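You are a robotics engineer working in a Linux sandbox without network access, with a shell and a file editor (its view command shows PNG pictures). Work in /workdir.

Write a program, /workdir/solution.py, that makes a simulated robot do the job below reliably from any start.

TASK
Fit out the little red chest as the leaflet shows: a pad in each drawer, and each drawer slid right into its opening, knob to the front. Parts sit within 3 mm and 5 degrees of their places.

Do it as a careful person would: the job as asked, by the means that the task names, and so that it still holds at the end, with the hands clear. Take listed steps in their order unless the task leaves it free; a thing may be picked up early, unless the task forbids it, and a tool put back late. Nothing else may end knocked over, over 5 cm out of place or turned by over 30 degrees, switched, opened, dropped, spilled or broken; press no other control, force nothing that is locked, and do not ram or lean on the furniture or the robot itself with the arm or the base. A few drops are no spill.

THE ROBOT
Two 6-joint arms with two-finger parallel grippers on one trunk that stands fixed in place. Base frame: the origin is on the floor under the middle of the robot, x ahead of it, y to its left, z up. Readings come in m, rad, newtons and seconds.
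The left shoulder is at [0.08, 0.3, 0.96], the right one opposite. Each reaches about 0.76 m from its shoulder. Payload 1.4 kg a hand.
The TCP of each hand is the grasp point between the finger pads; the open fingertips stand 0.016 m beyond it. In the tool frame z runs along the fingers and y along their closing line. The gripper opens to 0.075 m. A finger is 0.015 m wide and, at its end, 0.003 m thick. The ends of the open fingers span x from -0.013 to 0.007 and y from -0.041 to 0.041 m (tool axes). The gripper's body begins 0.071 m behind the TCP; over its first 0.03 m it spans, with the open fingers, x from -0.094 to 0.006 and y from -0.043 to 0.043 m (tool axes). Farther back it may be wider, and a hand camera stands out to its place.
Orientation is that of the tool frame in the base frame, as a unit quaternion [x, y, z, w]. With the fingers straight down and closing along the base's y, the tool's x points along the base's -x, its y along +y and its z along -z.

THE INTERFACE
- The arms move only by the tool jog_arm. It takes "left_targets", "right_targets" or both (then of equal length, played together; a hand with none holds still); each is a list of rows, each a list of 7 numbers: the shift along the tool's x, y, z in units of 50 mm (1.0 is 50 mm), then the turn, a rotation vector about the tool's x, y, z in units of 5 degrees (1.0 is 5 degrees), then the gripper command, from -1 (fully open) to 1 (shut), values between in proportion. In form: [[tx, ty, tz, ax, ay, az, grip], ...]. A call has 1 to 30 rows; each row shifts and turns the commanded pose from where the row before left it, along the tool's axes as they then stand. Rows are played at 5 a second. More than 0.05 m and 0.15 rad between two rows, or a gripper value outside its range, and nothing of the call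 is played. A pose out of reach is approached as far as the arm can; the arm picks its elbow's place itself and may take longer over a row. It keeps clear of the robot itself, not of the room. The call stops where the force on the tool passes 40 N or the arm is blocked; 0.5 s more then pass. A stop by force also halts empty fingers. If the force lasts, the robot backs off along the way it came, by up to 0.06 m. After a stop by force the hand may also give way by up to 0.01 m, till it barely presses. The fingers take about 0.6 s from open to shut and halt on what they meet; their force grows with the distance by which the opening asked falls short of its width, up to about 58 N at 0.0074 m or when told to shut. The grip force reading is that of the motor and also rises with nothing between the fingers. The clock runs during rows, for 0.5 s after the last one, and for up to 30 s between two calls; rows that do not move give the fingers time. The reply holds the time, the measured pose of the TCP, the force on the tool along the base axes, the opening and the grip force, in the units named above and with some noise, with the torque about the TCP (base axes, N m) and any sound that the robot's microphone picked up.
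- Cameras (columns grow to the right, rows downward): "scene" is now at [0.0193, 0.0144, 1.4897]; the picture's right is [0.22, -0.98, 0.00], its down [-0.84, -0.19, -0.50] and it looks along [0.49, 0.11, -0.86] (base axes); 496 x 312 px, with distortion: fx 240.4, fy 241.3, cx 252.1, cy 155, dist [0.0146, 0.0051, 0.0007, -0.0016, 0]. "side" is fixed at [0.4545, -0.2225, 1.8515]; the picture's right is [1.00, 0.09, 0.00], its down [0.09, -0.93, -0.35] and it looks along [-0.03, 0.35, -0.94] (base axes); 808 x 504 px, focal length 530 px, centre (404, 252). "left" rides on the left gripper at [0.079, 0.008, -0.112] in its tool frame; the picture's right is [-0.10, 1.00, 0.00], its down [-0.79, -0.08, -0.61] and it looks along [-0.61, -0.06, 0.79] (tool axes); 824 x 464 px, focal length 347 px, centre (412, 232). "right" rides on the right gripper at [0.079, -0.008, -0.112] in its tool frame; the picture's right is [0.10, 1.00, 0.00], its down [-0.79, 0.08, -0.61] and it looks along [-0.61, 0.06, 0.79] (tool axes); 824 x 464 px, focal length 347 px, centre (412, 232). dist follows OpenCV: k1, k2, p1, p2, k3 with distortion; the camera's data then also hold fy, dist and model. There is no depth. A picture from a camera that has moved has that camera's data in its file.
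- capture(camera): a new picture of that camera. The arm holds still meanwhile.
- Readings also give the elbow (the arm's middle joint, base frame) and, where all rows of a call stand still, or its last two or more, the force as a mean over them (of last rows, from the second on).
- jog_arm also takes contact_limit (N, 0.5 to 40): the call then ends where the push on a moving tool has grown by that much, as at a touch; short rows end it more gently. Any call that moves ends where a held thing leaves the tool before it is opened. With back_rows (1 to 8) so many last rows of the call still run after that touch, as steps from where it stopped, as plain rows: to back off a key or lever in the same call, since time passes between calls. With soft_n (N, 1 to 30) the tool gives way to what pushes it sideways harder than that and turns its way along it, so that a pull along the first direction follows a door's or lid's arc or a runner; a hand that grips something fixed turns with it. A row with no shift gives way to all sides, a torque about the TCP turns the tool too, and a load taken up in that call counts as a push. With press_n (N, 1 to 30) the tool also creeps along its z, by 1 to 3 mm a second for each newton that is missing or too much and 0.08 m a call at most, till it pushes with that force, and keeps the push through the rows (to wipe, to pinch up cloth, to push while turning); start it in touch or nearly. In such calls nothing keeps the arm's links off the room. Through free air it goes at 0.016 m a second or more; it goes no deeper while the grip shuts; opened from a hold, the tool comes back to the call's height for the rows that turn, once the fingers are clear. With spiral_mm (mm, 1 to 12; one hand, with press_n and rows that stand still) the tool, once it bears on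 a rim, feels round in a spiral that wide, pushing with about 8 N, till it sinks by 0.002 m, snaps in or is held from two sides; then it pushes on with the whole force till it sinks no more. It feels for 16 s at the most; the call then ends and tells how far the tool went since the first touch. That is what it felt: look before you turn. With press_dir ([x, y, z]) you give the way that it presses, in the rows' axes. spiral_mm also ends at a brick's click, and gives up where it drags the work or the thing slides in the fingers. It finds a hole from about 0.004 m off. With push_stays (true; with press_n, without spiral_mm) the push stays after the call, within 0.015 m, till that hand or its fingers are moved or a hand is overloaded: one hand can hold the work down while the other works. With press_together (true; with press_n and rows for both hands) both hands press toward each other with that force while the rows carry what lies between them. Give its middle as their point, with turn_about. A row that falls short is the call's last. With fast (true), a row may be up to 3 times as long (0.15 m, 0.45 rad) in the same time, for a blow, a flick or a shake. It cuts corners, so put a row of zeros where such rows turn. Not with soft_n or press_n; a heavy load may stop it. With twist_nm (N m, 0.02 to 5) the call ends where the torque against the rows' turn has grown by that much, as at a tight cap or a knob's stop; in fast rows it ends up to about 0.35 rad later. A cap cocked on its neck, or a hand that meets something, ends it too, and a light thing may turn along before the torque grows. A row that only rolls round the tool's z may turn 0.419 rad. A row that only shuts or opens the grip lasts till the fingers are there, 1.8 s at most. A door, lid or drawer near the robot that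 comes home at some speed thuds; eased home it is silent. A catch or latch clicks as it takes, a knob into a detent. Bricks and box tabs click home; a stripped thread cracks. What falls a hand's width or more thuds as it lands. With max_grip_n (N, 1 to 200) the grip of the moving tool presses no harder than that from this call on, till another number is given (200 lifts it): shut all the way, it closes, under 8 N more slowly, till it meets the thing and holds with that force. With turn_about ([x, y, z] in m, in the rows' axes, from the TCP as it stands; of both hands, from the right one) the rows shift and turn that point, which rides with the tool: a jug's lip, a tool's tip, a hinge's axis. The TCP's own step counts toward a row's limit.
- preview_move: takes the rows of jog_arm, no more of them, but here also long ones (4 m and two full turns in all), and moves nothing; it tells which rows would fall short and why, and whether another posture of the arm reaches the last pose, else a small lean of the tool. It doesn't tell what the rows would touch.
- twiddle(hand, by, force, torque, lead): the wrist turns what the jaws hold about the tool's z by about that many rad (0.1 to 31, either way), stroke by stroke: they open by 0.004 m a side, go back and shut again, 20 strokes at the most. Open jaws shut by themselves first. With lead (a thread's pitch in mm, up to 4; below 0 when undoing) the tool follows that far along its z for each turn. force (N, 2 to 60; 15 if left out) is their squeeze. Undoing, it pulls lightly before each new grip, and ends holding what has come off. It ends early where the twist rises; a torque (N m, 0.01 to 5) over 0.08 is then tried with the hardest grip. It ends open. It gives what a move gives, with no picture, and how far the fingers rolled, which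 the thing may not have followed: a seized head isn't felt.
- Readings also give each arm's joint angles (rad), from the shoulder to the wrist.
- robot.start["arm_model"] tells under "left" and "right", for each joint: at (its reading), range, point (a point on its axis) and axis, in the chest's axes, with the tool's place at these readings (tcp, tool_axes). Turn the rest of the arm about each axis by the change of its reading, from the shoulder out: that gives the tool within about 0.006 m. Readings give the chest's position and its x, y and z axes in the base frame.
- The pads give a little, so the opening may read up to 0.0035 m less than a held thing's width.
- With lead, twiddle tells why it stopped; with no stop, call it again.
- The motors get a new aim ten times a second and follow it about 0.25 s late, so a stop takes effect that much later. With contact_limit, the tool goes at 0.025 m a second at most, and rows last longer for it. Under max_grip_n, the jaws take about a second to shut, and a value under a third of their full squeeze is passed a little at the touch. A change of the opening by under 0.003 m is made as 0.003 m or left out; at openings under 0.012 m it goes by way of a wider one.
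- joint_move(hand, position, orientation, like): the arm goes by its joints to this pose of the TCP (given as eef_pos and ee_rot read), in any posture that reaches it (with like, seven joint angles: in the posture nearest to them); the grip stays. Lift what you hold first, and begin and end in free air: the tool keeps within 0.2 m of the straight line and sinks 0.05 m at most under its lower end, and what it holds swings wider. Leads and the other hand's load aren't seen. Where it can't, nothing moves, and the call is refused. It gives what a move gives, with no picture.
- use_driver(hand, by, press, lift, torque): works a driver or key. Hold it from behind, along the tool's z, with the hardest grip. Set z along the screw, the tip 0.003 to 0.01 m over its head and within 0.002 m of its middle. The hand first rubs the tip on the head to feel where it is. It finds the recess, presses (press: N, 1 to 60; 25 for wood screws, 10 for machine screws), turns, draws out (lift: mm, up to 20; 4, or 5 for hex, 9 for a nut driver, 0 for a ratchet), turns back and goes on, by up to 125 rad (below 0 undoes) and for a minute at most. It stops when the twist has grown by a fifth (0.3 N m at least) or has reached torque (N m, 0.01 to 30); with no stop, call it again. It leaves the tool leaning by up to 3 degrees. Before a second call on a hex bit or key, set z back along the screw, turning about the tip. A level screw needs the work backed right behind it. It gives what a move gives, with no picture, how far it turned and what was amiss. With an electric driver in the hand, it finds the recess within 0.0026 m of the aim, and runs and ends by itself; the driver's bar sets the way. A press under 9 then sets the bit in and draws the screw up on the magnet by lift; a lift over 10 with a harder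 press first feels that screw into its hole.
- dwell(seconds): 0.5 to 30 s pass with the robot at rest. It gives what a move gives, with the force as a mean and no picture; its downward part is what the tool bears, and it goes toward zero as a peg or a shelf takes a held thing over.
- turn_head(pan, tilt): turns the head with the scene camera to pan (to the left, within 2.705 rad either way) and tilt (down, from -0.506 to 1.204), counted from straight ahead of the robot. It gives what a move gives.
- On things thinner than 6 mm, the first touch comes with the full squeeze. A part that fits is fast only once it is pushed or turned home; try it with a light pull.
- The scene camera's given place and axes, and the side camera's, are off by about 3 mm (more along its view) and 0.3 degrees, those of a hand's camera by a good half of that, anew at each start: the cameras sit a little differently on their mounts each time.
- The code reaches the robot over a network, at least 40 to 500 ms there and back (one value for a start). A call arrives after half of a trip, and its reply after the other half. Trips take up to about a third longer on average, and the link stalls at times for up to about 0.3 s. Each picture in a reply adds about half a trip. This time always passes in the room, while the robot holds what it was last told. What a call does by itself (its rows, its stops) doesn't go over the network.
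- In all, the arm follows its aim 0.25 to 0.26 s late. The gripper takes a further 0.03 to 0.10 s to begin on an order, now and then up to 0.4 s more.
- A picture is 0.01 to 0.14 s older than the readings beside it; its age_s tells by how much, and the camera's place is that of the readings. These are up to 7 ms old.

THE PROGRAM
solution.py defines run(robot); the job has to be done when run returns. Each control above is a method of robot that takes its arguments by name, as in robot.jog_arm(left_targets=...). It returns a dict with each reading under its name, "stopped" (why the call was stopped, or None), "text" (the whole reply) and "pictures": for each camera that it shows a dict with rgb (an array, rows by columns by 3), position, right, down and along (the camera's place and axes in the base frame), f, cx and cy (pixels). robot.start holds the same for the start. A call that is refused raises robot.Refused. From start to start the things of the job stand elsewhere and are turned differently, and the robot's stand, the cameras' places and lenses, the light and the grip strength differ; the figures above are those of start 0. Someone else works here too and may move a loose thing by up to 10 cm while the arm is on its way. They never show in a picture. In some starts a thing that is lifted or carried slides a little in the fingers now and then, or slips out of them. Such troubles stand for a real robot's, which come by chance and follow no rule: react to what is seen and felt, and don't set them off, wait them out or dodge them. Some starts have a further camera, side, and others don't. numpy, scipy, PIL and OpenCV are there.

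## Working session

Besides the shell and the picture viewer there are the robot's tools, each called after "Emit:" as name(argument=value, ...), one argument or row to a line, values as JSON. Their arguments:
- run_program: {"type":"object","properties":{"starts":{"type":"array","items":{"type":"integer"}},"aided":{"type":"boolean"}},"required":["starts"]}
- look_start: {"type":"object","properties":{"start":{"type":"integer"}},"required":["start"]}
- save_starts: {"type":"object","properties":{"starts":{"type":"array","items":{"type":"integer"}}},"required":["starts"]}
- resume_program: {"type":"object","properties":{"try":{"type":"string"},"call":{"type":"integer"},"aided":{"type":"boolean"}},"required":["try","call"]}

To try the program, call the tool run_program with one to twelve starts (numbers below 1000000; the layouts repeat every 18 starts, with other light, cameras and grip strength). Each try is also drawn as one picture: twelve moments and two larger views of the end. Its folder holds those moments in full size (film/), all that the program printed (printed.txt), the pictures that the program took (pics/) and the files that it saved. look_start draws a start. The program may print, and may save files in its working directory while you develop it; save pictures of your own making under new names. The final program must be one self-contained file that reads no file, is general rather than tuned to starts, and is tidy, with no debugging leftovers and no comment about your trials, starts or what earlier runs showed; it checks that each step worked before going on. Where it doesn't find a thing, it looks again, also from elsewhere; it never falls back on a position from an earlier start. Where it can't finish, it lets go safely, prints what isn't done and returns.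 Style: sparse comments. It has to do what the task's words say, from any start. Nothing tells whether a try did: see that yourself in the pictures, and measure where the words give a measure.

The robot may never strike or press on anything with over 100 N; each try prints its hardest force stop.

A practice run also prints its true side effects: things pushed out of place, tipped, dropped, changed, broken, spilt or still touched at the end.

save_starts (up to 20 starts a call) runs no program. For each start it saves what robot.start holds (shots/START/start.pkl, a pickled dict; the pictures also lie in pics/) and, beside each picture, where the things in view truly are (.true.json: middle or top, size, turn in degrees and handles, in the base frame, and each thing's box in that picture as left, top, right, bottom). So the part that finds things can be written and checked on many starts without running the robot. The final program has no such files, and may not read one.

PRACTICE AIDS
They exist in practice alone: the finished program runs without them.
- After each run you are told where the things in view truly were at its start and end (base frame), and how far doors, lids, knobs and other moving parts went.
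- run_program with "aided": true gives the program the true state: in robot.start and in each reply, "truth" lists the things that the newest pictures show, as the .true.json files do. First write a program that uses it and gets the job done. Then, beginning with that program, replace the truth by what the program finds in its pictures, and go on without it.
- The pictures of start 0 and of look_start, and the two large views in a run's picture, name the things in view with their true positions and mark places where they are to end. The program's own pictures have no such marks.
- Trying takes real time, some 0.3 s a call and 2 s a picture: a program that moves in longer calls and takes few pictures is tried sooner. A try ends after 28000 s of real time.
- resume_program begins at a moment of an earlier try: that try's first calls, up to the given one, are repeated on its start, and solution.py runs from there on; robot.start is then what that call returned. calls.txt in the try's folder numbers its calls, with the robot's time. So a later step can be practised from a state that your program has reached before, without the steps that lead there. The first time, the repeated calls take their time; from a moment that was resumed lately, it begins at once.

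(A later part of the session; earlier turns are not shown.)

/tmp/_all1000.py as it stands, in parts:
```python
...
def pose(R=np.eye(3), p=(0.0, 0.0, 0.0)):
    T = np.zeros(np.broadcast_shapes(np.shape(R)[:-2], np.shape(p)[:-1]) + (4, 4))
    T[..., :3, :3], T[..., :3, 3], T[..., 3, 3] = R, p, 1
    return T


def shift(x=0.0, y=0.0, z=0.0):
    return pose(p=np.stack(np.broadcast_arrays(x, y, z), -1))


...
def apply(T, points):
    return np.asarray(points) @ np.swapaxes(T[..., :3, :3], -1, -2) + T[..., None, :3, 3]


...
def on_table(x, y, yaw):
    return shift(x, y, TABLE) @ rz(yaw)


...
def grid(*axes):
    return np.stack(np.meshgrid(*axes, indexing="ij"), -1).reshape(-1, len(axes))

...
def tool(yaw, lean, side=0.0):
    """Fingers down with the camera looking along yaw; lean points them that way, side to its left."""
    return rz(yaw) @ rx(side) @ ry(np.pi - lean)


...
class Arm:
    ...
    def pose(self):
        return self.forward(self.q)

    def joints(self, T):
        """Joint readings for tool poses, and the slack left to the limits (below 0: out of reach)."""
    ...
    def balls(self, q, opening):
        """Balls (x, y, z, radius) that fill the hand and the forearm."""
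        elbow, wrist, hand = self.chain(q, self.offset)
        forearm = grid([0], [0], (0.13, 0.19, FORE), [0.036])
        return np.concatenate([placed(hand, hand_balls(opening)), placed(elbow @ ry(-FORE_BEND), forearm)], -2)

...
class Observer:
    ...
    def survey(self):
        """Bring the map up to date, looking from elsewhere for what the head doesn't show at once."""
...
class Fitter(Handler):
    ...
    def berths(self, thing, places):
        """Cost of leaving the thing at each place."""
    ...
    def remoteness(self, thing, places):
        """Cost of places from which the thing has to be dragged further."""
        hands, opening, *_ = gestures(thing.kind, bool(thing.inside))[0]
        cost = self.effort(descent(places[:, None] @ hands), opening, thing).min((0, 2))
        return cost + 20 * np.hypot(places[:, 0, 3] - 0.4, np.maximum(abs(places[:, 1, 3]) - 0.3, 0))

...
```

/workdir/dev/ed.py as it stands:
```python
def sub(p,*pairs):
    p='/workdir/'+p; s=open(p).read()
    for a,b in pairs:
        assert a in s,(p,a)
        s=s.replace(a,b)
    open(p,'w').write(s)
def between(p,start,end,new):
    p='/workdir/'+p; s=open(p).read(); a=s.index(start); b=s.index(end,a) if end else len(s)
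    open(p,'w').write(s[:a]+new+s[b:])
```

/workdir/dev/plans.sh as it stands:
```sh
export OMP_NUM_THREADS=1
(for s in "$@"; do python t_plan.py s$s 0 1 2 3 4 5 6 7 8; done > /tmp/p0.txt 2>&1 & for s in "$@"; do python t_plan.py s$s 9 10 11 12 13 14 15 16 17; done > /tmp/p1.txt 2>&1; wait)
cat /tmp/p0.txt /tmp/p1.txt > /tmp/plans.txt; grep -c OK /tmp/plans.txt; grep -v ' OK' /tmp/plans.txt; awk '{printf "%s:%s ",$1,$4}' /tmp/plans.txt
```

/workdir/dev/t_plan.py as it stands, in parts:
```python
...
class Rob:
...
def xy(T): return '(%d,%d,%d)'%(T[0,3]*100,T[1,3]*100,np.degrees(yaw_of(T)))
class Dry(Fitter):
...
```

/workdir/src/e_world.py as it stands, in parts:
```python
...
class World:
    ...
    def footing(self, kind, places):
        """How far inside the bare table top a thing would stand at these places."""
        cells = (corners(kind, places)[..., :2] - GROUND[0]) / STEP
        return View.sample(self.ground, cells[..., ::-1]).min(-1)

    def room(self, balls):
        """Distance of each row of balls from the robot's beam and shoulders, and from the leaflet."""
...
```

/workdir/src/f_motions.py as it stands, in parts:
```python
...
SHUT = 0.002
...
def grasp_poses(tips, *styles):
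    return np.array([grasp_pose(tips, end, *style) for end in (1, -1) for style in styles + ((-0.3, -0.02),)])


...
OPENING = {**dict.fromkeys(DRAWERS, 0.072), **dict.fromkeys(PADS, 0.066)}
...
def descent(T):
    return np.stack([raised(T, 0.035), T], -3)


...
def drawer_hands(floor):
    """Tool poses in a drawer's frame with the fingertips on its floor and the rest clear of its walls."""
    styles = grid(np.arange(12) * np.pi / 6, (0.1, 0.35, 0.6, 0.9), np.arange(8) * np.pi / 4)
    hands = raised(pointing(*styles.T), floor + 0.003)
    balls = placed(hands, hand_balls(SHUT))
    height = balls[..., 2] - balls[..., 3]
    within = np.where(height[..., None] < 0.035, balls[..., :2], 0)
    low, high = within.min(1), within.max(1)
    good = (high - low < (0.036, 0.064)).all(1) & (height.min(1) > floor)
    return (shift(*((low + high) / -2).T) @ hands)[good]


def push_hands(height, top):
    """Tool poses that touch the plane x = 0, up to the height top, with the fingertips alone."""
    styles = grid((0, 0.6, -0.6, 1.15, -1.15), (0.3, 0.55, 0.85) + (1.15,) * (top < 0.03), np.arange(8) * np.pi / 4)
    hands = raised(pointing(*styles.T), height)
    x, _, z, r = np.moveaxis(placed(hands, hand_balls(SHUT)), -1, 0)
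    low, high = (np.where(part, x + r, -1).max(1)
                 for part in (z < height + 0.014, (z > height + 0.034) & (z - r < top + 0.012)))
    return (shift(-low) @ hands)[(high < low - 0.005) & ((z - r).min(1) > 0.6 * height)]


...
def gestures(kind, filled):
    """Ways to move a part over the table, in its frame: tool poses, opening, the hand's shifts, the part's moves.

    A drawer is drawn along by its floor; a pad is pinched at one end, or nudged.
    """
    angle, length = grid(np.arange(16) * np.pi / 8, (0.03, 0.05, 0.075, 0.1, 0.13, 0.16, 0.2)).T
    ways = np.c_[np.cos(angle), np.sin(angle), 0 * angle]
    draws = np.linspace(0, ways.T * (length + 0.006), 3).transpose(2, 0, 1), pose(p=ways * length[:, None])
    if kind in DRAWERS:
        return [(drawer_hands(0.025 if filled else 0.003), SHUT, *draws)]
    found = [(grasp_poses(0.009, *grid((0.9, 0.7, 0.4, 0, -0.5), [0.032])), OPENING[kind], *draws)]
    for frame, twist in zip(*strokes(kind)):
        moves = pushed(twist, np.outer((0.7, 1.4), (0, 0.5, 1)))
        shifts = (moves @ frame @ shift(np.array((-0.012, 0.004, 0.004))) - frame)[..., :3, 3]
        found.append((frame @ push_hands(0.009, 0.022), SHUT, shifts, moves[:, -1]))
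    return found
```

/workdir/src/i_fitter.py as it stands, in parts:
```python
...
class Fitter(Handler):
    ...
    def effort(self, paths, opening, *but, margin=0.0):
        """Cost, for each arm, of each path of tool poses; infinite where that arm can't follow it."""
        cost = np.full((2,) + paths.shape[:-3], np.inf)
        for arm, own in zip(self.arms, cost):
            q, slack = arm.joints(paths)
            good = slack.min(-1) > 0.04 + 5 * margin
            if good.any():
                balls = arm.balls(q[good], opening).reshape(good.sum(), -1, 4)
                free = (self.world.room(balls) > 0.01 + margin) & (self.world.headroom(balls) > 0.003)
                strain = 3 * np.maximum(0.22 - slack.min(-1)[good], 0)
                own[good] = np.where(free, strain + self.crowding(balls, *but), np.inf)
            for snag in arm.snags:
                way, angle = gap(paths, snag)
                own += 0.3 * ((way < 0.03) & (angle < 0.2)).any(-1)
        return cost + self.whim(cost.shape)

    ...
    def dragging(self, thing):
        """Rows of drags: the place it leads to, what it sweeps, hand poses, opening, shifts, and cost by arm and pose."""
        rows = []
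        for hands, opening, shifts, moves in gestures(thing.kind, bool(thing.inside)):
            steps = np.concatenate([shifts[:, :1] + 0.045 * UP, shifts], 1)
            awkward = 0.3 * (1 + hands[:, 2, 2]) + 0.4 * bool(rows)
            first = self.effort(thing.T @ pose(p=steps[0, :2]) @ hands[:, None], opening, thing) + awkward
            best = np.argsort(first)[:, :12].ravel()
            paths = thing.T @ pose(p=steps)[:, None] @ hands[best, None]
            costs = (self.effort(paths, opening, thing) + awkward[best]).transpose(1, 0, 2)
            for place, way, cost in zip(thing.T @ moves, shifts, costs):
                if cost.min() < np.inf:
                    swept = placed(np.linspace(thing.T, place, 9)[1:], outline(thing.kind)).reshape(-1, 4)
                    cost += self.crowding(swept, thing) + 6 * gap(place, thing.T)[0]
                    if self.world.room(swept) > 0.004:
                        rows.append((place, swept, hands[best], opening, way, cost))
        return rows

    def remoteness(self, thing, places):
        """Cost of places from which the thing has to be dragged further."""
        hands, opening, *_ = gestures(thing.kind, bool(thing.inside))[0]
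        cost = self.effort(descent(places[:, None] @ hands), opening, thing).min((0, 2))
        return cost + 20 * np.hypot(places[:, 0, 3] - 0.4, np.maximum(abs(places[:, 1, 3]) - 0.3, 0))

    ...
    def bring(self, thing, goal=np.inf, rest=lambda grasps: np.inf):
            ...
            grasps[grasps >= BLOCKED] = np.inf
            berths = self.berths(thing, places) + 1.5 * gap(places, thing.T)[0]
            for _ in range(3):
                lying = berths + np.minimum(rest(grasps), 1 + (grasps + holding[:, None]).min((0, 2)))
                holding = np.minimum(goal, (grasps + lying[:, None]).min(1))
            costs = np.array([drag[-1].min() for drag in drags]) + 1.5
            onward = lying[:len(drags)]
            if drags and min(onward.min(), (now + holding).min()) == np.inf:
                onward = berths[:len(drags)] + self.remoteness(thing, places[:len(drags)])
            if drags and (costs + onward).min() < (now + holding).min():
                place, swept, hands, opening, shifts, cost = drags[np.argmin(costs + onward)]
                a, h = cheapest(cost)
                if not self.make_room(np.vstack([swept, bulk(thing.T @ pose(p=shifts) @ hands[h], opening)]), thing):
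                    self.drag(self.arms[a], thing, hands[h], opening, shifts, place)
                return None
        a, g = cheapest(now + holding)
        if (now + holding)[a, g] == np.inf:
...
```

```bash
cd /workdir/dev; python - <<'E'
from ed import *
sub('src/f_motions.py',("""    good = (high - low < (0.036, 0.064)).all(1) & (height.min(1) > floor)
    return (shift(*((low + high) / -2).T) @ hands)[good]
""","""    play = ((0.038, 0.07) - (high - low)) / 2
    good = (play > 0).all(1) & (height.min(1) > floor)
    return np.concatenate([(shift(*(play * (0, end) - (low + high) / 2).T) @ hands)[good] for end in (0, 1, -1)])
"""))
sub('src/i_fitter.py',("awkward = 0.3 * (1 + hands[:, 2, 2]) + 0.4 * bool(rows)","awkward = 0.3 * (1 + hands[:, 2, 2]) + 8 * abs(hands[:, 1, 3] + 0.016 * hands[:, 1, 2]) + 0.4 * bool(rows)"))
E
python - <<'E'
from lib import *
import t_plan
f=t_plan.Dry(t_plan.Rob(4)); f.survey(); w=f.world; t=w.drawers[0]
H=gestures('teal',False)[0][0]; print(len(H))
for x,y,a in ((.202,-.175,37),(.21,-.14,-138),(.2,-.15,0),(.21,-.15,90),(.19,-.15,0),(0.2,0,30),(0.2,-0.3,30)):
    t.T=on_table(x,y,np.radians(a)); c=f.effort(descent(t.T@H),SHUT,t); print(x,y,a,(c<np.inf).sum(1),c.min(1),len(f.dragging(t)))
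E
python t_plan.py s0 4 5 12
```

```text
570
0.202 -0.175 37 [0 1] [inf  0.] 47
0.21 -0.14 -138 [2 7] [0.21 0.  ] 62
0.2 -0.15 0 [0 0] [inf inf] 0
0.21 -0.15 90 [ 8 20] [0. 0.] 66
0.19 -0.15 0 [0 0] [inf inf] 0
0.2 0 30 [0 1] [inf  0.] 39
0.2 -0.3 30 [0 1] [inf  0.] 51
4 OK 13s 22 r:DRAG teal>(27,-18,36) r:fill r:DRAG black>(63,7,-147) l:yellow>(51,15,-88) l:purple>(47,-10,85) l:TUG cream>(67,18,-119) l:yellow>(55,19,-88) l:PUSH3Hx1>(43,4,64) l:PUSH1x1>(45,6,52) l:PUSH10x2>(47,1,1) r:purple>(40,-31,64) r:teal>(27,-21,7) r:slide l:fill l:yellow>(52,15,-64) r:slide l:fill r:pink>(31,-7,-28) r:slide r:fill r:purple>(44,-29,-11) r:slide
5 FAIL 11s 20 r:fill l:DRAG purple>(62,23,-152) l:DRAG black>(63,-8,-73) l:PUSH10x1>(46,5,45) l:yellow>(41,-11,-159) l:PUSH7x1>(43,3,31) r:yellow>(42,-22,50) r:cream>(49,-33,-73) r:teal>(30,-28,-165) r:slide r:fill l:PUSH7x1>(40,2,15) r:yellow>(34,-25,-166) r:slide r:fill r:pink>(28,-10,23) r:slide !no way to get a pad into the purple drawer !no way to get a pad into the purple drawer !no way to get a pad into the purple drawer
12 OK 5s 17 r:DRAG teal>(26,-9,-136) r:fill l:DRAG purple>(60,17,-162) l:yellow>(30,-22,-162) l:purple>(63,20,-102) l:TUG cream>(62,9,-118) l:PUSH3Hx2>(47,10,-51) r:teal>(28,-8,176) l:slide r:fill l:slide r:fill r:slide l:DRAG cream>(66,7,-133) l:TUG cream>(64,9,-137) l:fill l:slide
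```

```bash
cd /workdir/dev; python - <<'E'
from lib import *
import t_plan
f=t_plan.Dry(t_plan.Rob(4)); f.survey(); w=f.world; t=w.drawers[0]
H=gestures('teal',False)[0][0]; arm=f.arms[1]
for x,y,a in ((.2,-.15,0),(.202,-.175,37)):
    P=descent(on_table(x,y,np.radians(a))@H); q,sl=arm.joints(P); b=arm.balls(q,SHUT).reshape(len(H),-1,4); r=w.room(b); sl=sl.min(1)
    for i in np.argsort(-np.minimum(r*4,sl))[:5]: print(np.round(P[i,1,:3,2],2),np.round(P[i,1,:3,0],2),'room %.3f slack %.2f'%(r[i],sl[i]),q[i,1])
    i=np.argmax(r); print('max room',np.round(P[i,1,:3,2],2),r[i],sl[i],q[i])
f=t_plan.Dry(t_plan.Rob(5)); f.survey(); w=f.world; t=[p for p in w.parts if p.kind=='cream' and p.T[0,3]>0.65][0]; print(t_plan.xy(t.T),t_plan.xy(w.leaflet),w.footing('cream',t.T[None]))
for hands,o,sh,mv in gestures('cream',False):
    c=f.effort(descent(t.T@pose(p=sh[0,0])@hands),o,t); print((c<np.inf).sum(1),np.round(c.min(1),1),np.round(f.berths(t,t.T@mv[:2]),1),np.round(w.footing('cream',t.T@mv[:2]),3),np.round(f.remoteness(t,t.T@mv[:2]),1))
E
```

```text
[-0.34  0.   -0.94] [-0.  1.  0.] room 0.002 slack 0.02 [0.48 0.36 2.5  0.59 1.41 2.02]
[-0.34  0.   -0.94] [-0. -1. -0.] room 0.002 slack 0.47 [ 0.7   0.44  2.36  0.61  1.35 -0.9 ]
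[-0.34  0.   -0.94] [-0. -1. -0.] room 0.002 slack 0.45 [ 0.81  0.5   2.25  0.64  1.32 -0.79]
[-0.34  0.   -0.94] [-0. -1. -0.] room 0.002 slack 0.46 [ 0.76  0.47  2.31  0.63  1.33 -0.84]
[-0.3  -0.17 -0.94] [-0.22 -0.94  0.24] room -0.000 slack 0.43 [ 0.85  0.59  2.16  0.73  1.46 -0.48]
max room [-0.34  0.   -0.94] 0.001808878 0.46033947321516 [[ 0.76  0.35  2.28  0.77  1.33 -0.84]
 [ 0.76  0.47  2.31  0.63  1.33 -0.84]]
[-0.34 -0.04 -0.94] [-0.12  0.99  0.  ] room 0.014 slack 0.24 [0.37 0.39 2.47 0.63 1.49 1.8 ]
[-0.32  0.13 -0.94] [-0.39 -0.92 -0.  ] room 0.010 slack 0.48 [ 0.52  0.41  2.4   0.55  1.29 -0.68]
[-0.34 -0.04 -0.94] [ 0.12 -0.99 -0.  ] room 0.008 slack 0.47 [ 0.65  0.45  2.34  0.65  1.4  -1.07]
[-0.32  0.13 -0.94] [-0.34  0.91  0.24] room 0.007 slack 0.51 [0.3  0.39 2.52 0.5  1.35 1.46]
[-0.21  0.27 -0.94] [-0.16 -0.96 -0.24] room 0.005 slack 0.46 [ 0.5   0.26  2.57  0.37  1.22 -0.94]
max room [-0.34 -0.04 -0.94] 0.01379868 0.23658265346595855 [[0.37 0.25 2.44 0.79 1.49 1.8 ]
 [0.37 0.39 2.47 0.63 1.49 1.8 ]]
(71,1,26) (71,-14,-127) [0.04]
[0 0] [inf inf] [inf inf] [0.03 0.01] [inf inf]
[3 5] [0.4 2.5] [inf inf] [0.03 0.01] [inf inf]
[6 5] [0.  0.4] [inf inf] [0.03 0.02] [inf inf]
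[2 6] [2.9 2.5] [inf inf] [0.04 0.04] [inf inf]
[0 0] [inf inf] [0.2 inf] [0.07 0.09] [inf inf]
[0 0] [inf inf] [0.3 0.1] [0.06 0.08] [inf inf]
[0 0] [inf inf] [0.2 0.3] [0.07 0.09] [9.  6.5]
[0 0] [inf inf] [inf inf] [0.04 0.05] [inf 8.5]
[0 0] [inf inf] [inf inf] [0.04 0.06] [inf inf]
[0 0] [inf inf] [inf inf] [0.05 0.04] [8.9 inf]
[5 0] [0.4 inf] [inf inf] [0.02 0.  ] [inf inf]
[5 0] [0.5 inf] [inf inf] [0.01 0.  ] [inf inf]
[7 1] [0.3 0.5] [inf inf] [0.02 0.  ] [inf inf]
```

```bash
cd /workdir/dev; python - <<'E'
from ed import *
sub('src/f_motions.py',("(0.1, 0.35, 0.6, 0.9), np.arange(8)","(0.15, 0.35, 0.5, 0.62, 0.9), np.arange(8)"),("height[..., None] < 0.035","height[..., None] < 0.033"),("((0.038, 0.07) - (high - low))","((0.042, 0.07) - (high - low))"),
 ("""    found = [(grasp_poses(0.009, *grid((0.9, 0.7, 0.4, 0, -0.5), [0.032])), OPENING[kind], *draws)]
""","""    found = [(pinch_hands(), WIDEST, *draws)]
"""),
 ('''def push_hands(''','''def pinch_hands():
    """Tool poses in a pad's frame that take it by one end, straight or a little askance."""
    hands = []
    for end, lean, yaw, tilt in grid((1, -1), (0.9, 0.7, 0.4, 0, -0.5), (0, 0.25, -0.25), (0, 0.2, -0.2)):
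        tips = shift(0, -end * (0.031 - 0.02 * abs(yaw)), 0.009 + 0.03 * abs(tilt))
        hands.append(tips @ rz(end * np.pi / 2 + yaw) @ tool(0, lean) @ rx(tilt) @ shift(-0.003, 0, -0.016))
    return np.array(hands)


def push_hands('''))
sub('src/i_fitter.py',("(self.world.room(balls) > 0.01 + margin)","(self.world.room(balls) > 0.007 + margin)"),
 ("onward = berths[:len(drags)] + self.remoteness(","onward = self.remoteness("),
 ("""        return cost + 20 * np.hypot""","""        cost[self.world.footing(thing.kind, places) < 0.005] = np.inf
        return cost + 20 * np.hypot"""),
 ("8 * abs(hands[:, 1, 3] + 0.016 * hands[:, 1, 2]) + 0.4 * bool(rows)","0.4 * bool(rows)\n            awkward += 8 * abs(hands[:, 1, 3] + 0.016 * hands[:, 1, 2]) + (opening > SHUT) * (1 - abs(hands[:, 0, 1])) * 4"))
E
python - <<'E'
from lib import *
import t_plan
f=t_plan.Dry(t_plan.Rob(4)); f.survey(); w=f.world; t=w.drawers[0]
H=gestures('teal',False)[0][0]; print(len(H))
for x,y,a in ((.202,-.175,37),(.2,-.15,0),(.19,-.15,0),(.18,-.15,0),(0.19,0,30),(0.18,0,90),(0.19,-0.3,30)):
    t.T=on_table(x,y,np.radians(a)); c=f.effort(descent(t.T@H),SHUT,t); print(x,y,a,(c<np.inf).sum(1),len(f.dragging(t)))
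H=pinch_hands(); print(apply(H[0],FINGER[[0,1,4]])*1000)
f=t_plan.Dry(t_plan.Rob(13)); out=[]
for mis in np.radians([0,20,40,60,75,90]):
    ds=np.arange(0.5,0.82,0.005); P=on_table(0.06+ds*np.cos(-0.3),0.3+ds*np.sin(-0.3),-0.3+np.pi/2+mis+0*ds)
    c=f.effort(descent(P[:,None]@H),0.075)[0].min(1); out.append(ds[c<np.inf].max() if (c<np.inf).any() else 0)
print(np.round(out,3))
E
bash plans.sh 0 1; grep -o "^[0-9]* OK [0-9]*s\|[lr]:\(TUG\|DRAG\) [a-z]*>([-0-9,]*)" /tmp/plans.txt | tr '\n' ' ' | cut -c1-1200
```

```text
798
0.202 -0.175 37 [ 1 13] 62
0.2 -0.15 0 [0 4] 61
0.19 -0.15 0 [0 0] 0
0.18 -0.15 0 [0 0] 0
0.19 0 30 [0 1] 36
0.18 0 90 [0 1] 37
0.19 -0.3 30 [0 1] 54
[[  0.   -31.     9.  ]
 [  0.   -23.54  18.4 ]
 [  0.   -26.59  38.69]]
[0.72 0.73 0.71 0.69 0.65 0.59]
36
0:21 1:16 2:11 3:19 4:18 5:19 6:15 7:15 8:13 0:30 1:17 2:12 3:20 4:18 5:24 6:13 7:17 8:14 9:13 10:16 11:11 12:17 13:10 14:11 15:13 16:13 17:17 9:16 10:17 11:12 12:14 13:12 14:12 15:12 16:13 17:15 0 OK 10s r:TUG black>(59,-3,-11) l:DRAG purple>(30,27,-84) l:DRAG cream>(62,7,-101) r:DRAG pink>(57,-8,-42) 1 OK 8s 2 OK 2s 3 OK 6s l:TUG cream>(65,21,90) r:TUG black>(52,-11,-165) 4 OK 5s r:DRAG teal>(25,-16,36) l:TUG black>(60,6,-157) l:TUG cream>(68,14,-119) 5 OK 8s l:DRAG purple>(62,23,-152) l:DRAG black>(63,-8,-73) l:TUG cream>(61,9,-153) 6 OK 6s 7 OK 5s 8 OK 5s 0 OK 12s r:TUG black>(67,-12,-11) r:TUG black>(64,-13,-7) r:DRAG black>(64,-11,6) r:DRAG black>(62,-6,33) l:TUG black>(61,-4,46) l:DRAG purple>(30,27,-84) r:DRAG cream>(60,12,-49) l:DRAG cream>(62,13,-50) l:DRAG cream>(65,15,-56) l:TUG cream>(53,26,-64) 1 OK 7s 2 OK 2s 3 OK 7s l:TUG cream>(65,21,90) l:DRAG yellow>(56,13,-117) 4 OK 5s r:DRAG teal>(25,-16,36) l:TUG black>(60,6,-157) l:TUG cream>(68,14,-119) 5 OK 10s l:DRAG purple>(62,23,-152) r:DRAG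 black>(65,-4,-98) r:TUG black>(62,-8,-89) l:TUG cream>(63,7,-153) r:DRAG black>(61,-6,-68) r:TUG black>(62,-9,-73) r:DRAG black>(67,-7,-54) 6 OK 3s 7 OK 6s 8 OK 5s 9 OK 3s l:TUG cream>(58,3,-99) 10 OK 7s l:DRAG yellow>(26,-8,-6) 11 OK 3s 12 OK 7s r:DRAG teal>(25,-12,-136) l:DRAG purple>(60,17,-162) l:TUG cream>(66,4,-118) r:DRAG cream>(67,7,-113) l:TUG cream>(65,11,-117) 13 O
```

```bash
cd /workdir; ls; wc -l src/*.py; cat solution.py; ls runs | tail -20
```

```text
dev
pics
runs
shots
solution.py
src
src_bak020
start0
   105 src/a_geometry.py
   111 src/b_shapes.py
   358 src/c_view.py
   247 src/d_arm.py
   156 src/e_world.py
   157 src/f_motions.py
   258 src/g_observer.py
   230 src/h_handler.py
   387 src/i_fitter.py
  2009 total
import sys
sys.path.insert(0,'/workdir/dev')
from harness import run
019_start1
019_start7
020_start1
020_start14
020_start4
020_start7
021_start4
022_start0
022_start10
022_start11
022_start12
022_start13
022_start2
022_start3
022_start4
022_start5
022_start6
022_start8
022_start9
023_start13
```

```bash
cd /workdir; cat dev/harness.py; cat dev/lib.py; cat dev/brief.sh
```

```text
# dev wrapper: logs every action against the truth, saves overlays of the hand fits
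from lib import *
import lib
LOG=open('log.txt','w') if os.getcwd()!='/workdir/dev' else sys.stdout
def log(*a): print(*a,file=LOG,flush=True)
def xy(T): return 'None' if T is None else '(%.0f,%.0f,%.0f)'%(T[0,3]*1000,T[1,3]*1000,np.degrees(yaw_of(T)))
S={}
def name(k): return k if isinstance(k,str) else 'sq'+k[0]
class Spy:
    def __init__(s,robot): s.r=robot; s.start=robot.start; s.Refused=robot.Refused; s.n=0; s.last=robot.start; s.truth=None; s.k=0; s.p=0; S['spy']=s
    def __getattr__(s,name):
        def call(**k):
            s.n+=1
            r=getattr(s.r,name)(**k)
            if name=='capture': s.truth=r.get('truth'); s.pic=r['pictures'][k['camera']]; s.p=s.n
            else:
                s.last=r
                if 'sound' in r.get('text','') or 'hear' in r.get('text',''): log('  SOUND',s.n,[l for l in r['text'].split('\n') if 'sound' in l or 'hear' in l])
            if ' short' in r.get('text',''): log('  SHORT',s.n,[l[:200] for l in r['text'].split('\n') if ' short' in l])
            if r.get('stopped'): log('  STOP',s.n,name,r['stopped'][:150])
            return r
        return call
    def near(s,T,r=0.06):
        out=[]
        for t in s.truth or []:
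            if t['name']!='leaflet' and np.hypot(*(np.array(t['centre'][:2])-T[:2,3]))<r:
                G=truth_pose(t); out.append('%s(%.0f,%.0f,%.0f z%.0f%s)'%(t['name'].split()[0 if 'pad' in t['name'] else 1],G[0,3]*1000,G[1,3]*1000,t['yaw'],t['centre'][2]*1000-740,' t%.0f'%t['tilt'] if t['tilt']>0.9 else ''))
        return ' '.join(out)
_fit=lib.fit
def fit(view,thing,start,others,spread):
    r=_fit(view,thing,start,others,spread); spy=S['spy']
    if view.size[0]>400:
        if spread!=ROUGH or len(others)<3: log('      fit',spy.p,thing.kind,'%.2f'%r[1],'moved',vec(inv(start)@r[0]))
        S.setdefault('fits',[]).append((thing.kind,r[1],r[0])); spy.k+=1
        if spread not in (ROUGH,GRIPPED) or r[1]>S.get('best',(0,0))[1] or S['best'][0]!=spy.p:
            if spread==ROUGH: S['best']=(spy.p,r[1])
            cv2.imwrite(f'v{spy.p:04d}_{name(thing.kind)}.jpg',draw(view,thing.items(r[0])+others),[1,88])
            pickle.dump(dict(pic={k:v for k,v in spy.pic.items() if k!='rgb'},T=view.T,kind=thing.kind,inside=thing.inside,start=start,others=others,spread=spread,result=r,truth=spy.truth,opening=S['f'].busy.opening,mount=S['f'].busy.mount,arm=S['f'].busy.name),open(f'f{spy.p:04d}_{name(thing.kind)}.pkl','wb'))
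    return r
lib.fit=fit
VERBOSE=[0]
_play=Arm.play
def play(self,aims,free):
    q0=self.q.copy()
    try: _play(self,aims,free)
    finally:
        e=self.forward(aims[-1])[:3,3]-self.pose[:3,3]
        if VERBOSE[0] or np.linalg.norm(e)>(0.018 if free else 0.02): log('      play',self.robot.n,len(aims),'free' if free else '','lag',np.round(e*1000),'at',np.round(self.pose[:3,3]*1000),'q3 %.2f'%self.q[2])
Arm.play=play
def wrap_action(name,describe):
    inner=getattr(Fitter,name)
    def outer(self,*a):
        log(f'{self.robot.n:4d} {name}',describe(self,*a))
        S['target']=a[1] if name=='fill' else self.world.chest if name=='slide' else None
        try: return inner(self,*a)
        except Trouble as e: log('   !!',name,e); raise
    setattr(Fitter,name,outer)
def which(G,g): return int(np.argmin([abs(x-g).sum() for x in G]))
wrap_action('pick',lambda s,arm,t,g:f'{arm.name} {t.kind} {xy(t.T)} g{which(GRASPS[t.kind],g)}')
wrap_action('put',lambda s,arm,p:f'{arm.name} {xy(p)}')
wrap_action('drag',lambda s,arm,t,h,o,sh,p:f'{arm.name} {t.kind} {xy(t.T)}>{xy(p)} {"pinch" if o>SHUT else ""} lean %.1f'%np.arccos(-h[2,2]))
wrap_action('push',lambda s,arm,st,h,c:f'{arm.name} {xy(s.world.chest.T)} stroke {st} x{c} hand {h}{"H" if HOOKED[h] else ""} > {xy(s.world.chest.T@pushed(PUSH_TWISTS[st],float(c)))}')
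wrap_action('fill',lambda s,arm,d,f:f'{arm.name} {d.kind} {xy(d.T)}')
wrap_action('slide',lambda s,arm,c,sl:f'{arm.name} cell {c} side {which(SLIDINGS[c],sl)} {xy(s.world.chest.T)}')
wrap_action('poke',lambda s,arm,c,st:f'{arm.name} cell {c} style {st}')
wrap_action('tamp',lambda s,arm,d,h:f'{arm.name} {d.kind}')
wrap_action('find_front',lambda s:'')
wrap_action('seek',lambda s,t:f'{t.kind} last {xy(t.last)}')
wrap_action('level',lambda s,t:f'{t.kind} {vec(t.T)}')
wrap_action('set_down',lambda s,arm:'')
_measure=Fitter.measure
def measure(self,arm,view,thing):
    T0=thing.T; S['fits']=[]
    try: _measure(self,arm,view,thing)
    finally: log('    measure',self.robot.p,thing.kind,np.round([f[1] for f in S['fits']],2),xy(T0),'>',xy(thing.T),'|',self.robot.near(thing.T if thing.T is not None else T0))
Fitter.measure=measure
_regard=Fitter.regard
def regard(self,arm,view):
    _regard(self,arm,view); t=S.get('target'); tr=self.robot.truth
    if t is not None and t.T is not None and tr:
        L=arm.pose@arm.held; names={'chest':'drawer chest case','black':'brooch pad','cream':'ring pad'}
        def true(kind,T):
            c=[x for x in tr if x['name']==names.get(kind,'card drawer')]
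            return min(c,key=lambda x:np.linalg.norm(np.array(x['centre'])-T[:3,3])) if c else None
        a,b=true(t.kind,t.T),true(arm.load.kind,L)
        if a and b:
            c=(0,0,0.011) if arm.load.kind in PADS else (0,-0.0075,0.015)
            e=apply(inv(t.T)@L,c)[0]-apply(inv(facing(truth_pose(a),t.T)),b['centre'])[0]
            log('      in-hand error',np.round(e*1000,1),'tilt est %.0f true %.0f'%(np.degrees(np.arccos((inv(t.T)@L)[2,2])),b['tilt']))
Fitter.regard=regard
_gauge=Fitter.gauge
def gauge(self,*a):
    _gauge(self,*a); log('    out',np.round(np.array(self.world.out)*1000,1))
Fitter.gauge=gauge
_survey=Fitter.survey
def survey(self):
    w=self.world; before={t:t.T for t in [w.chest]+w.parts}
    try: _survey(self)
    finally:
        for t,T in before.items():
            if T is not t.T: log('    survey',self.robot.p,t.kind,xy(T),'>',xy(t.T),'|',self.robot.near(t.T if t.T is not None else t.last,0.02 if t.T is not None else 0.15) if t.T is not None or t.last is not None else '')
Fitter.survey=survey
_init=Fitter.__init__
def init(self,robot): S['f']=self; _init(self,robot)
Fitter.__init__=init
lib.note=log
def report(truth):
    """errors of the end state against the leaflet"""
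    c=[t for t in truth if 'chest' in t['name']][0]; C=truth_pose(c); out=[]
    for t in truth:
        if 'pad' in t['name'] or t['name']=='card drawer':
            p=apply(inv(C),t['centre'])[0]*1000; out.append('%s(%.0f,%.0f,%.0f)'%(t['name'][0],*p))
    return ' '.join(out)
def run(robot):
    spy=Spy(robot); t=time.time()
    try: lib.run(spy)
    finally: log('end calls',spy.n,'clock',spy.last.get('clock'),'real %.0f'%(time.time()-t))
import glob,pickle,os,sys,time
_src=''.join(open(f).read() for f in sorted(glob.glob('/workdir/src/[a-z]_*.py')))
_fn=f'/tmp/_all{os.getuid()}.py'
try:
    if not os.path.exists(_fn) or open(_fn).read()!=_src: open(_fn,'w').write(_src)
except OSError: pass
exec(compile(_src,_fn,'exec'))
np.set_printoptions(precision=2,suppress=True,linewidth=180)
cam_pose=camera_pose
def tcp(r,h): return pose(Rotation.from_quat(r[h+'_ee_rot']).as_matrix(),r[h+'_eef_pos'])
def own(T,opening):
    return [apply(T,BODY)]+[apply(T,(FINGER+(0,opening/2,0))*(1,s,1)) for s in (1,-1)]
def truth_pose(t):
    T=on_table(*t['centre'][:2],np.radians(t['yaw']))
    return T@shift(y=0.0075) if t['name']=='card drawer' else T@shift(y=-0.0965) if t['name']=='leaflet' else T
def vec(T):
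    v=to_vector(T); return ' '.join('%.1f'%x for x in v[:3]*1000)+' / '+' '.join('%.1f'%x for x in np.degrees(v[3:]))
def draw(view,items,k=1,gamma=0.7):
    im=(np.clip(view.rgb*0.5,0,1)**gamma*255).astype(np.uint8)[...,::-1].copy()
    im=cv2.resize(im,None,fx=k,fy=k,interpolation=cv2.INTER_CUBIC)
    for kind,T in items:
        P=apply(T,SHAPES[kind].edge); P=P[cast(view.origin,P-view.origin,items)[0]>0.998]; U=view.project(P); U=U[view.sample(view.open,U)>.5]
        for u in U: cv2.circle(im,tuple(np.round((u+.5)*k-.5).astype(int).clip(-9999,9999).tolist()),1 if k>2 else 0,(0,255,0),-1)
    return im
def note(*a): pass
def load_fit(path):
    """view and record of a fit saved by the harness"""
    d=pickle.load(open(path,'rb')); folder=os.path.dirname(path); n=int(os.path.basename(path)[1:5])
    import json
    f=min(glob.glob(f'{folder}/pics/*_{d["arm"]}.json'),key=lambda j:(abs(np.array(json.load(open(j))['position'])-d['pic']['position']).sum().round(4),abs(int(os.path.basename(j).split('_')[0])-n*1.1)))[:-4]+'png'
    pic=dict(d['pic'],rgb=cv2.imread(f)[...,::-1]); T=d['T']@inv(d['mount'])
    view=View(pic,d['T'],own(T,d['opening']),T[:2,3]); d['tool']=T
    return view,d
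# brief.sh folder : the log without the routine lines
grep -vE "^      fit|^    survey 6 |^    measure|in-hand|^    miss|^    lodging|^    out" /workdir/runs/$1/log.txt | cut -c1-${2:-140}
```

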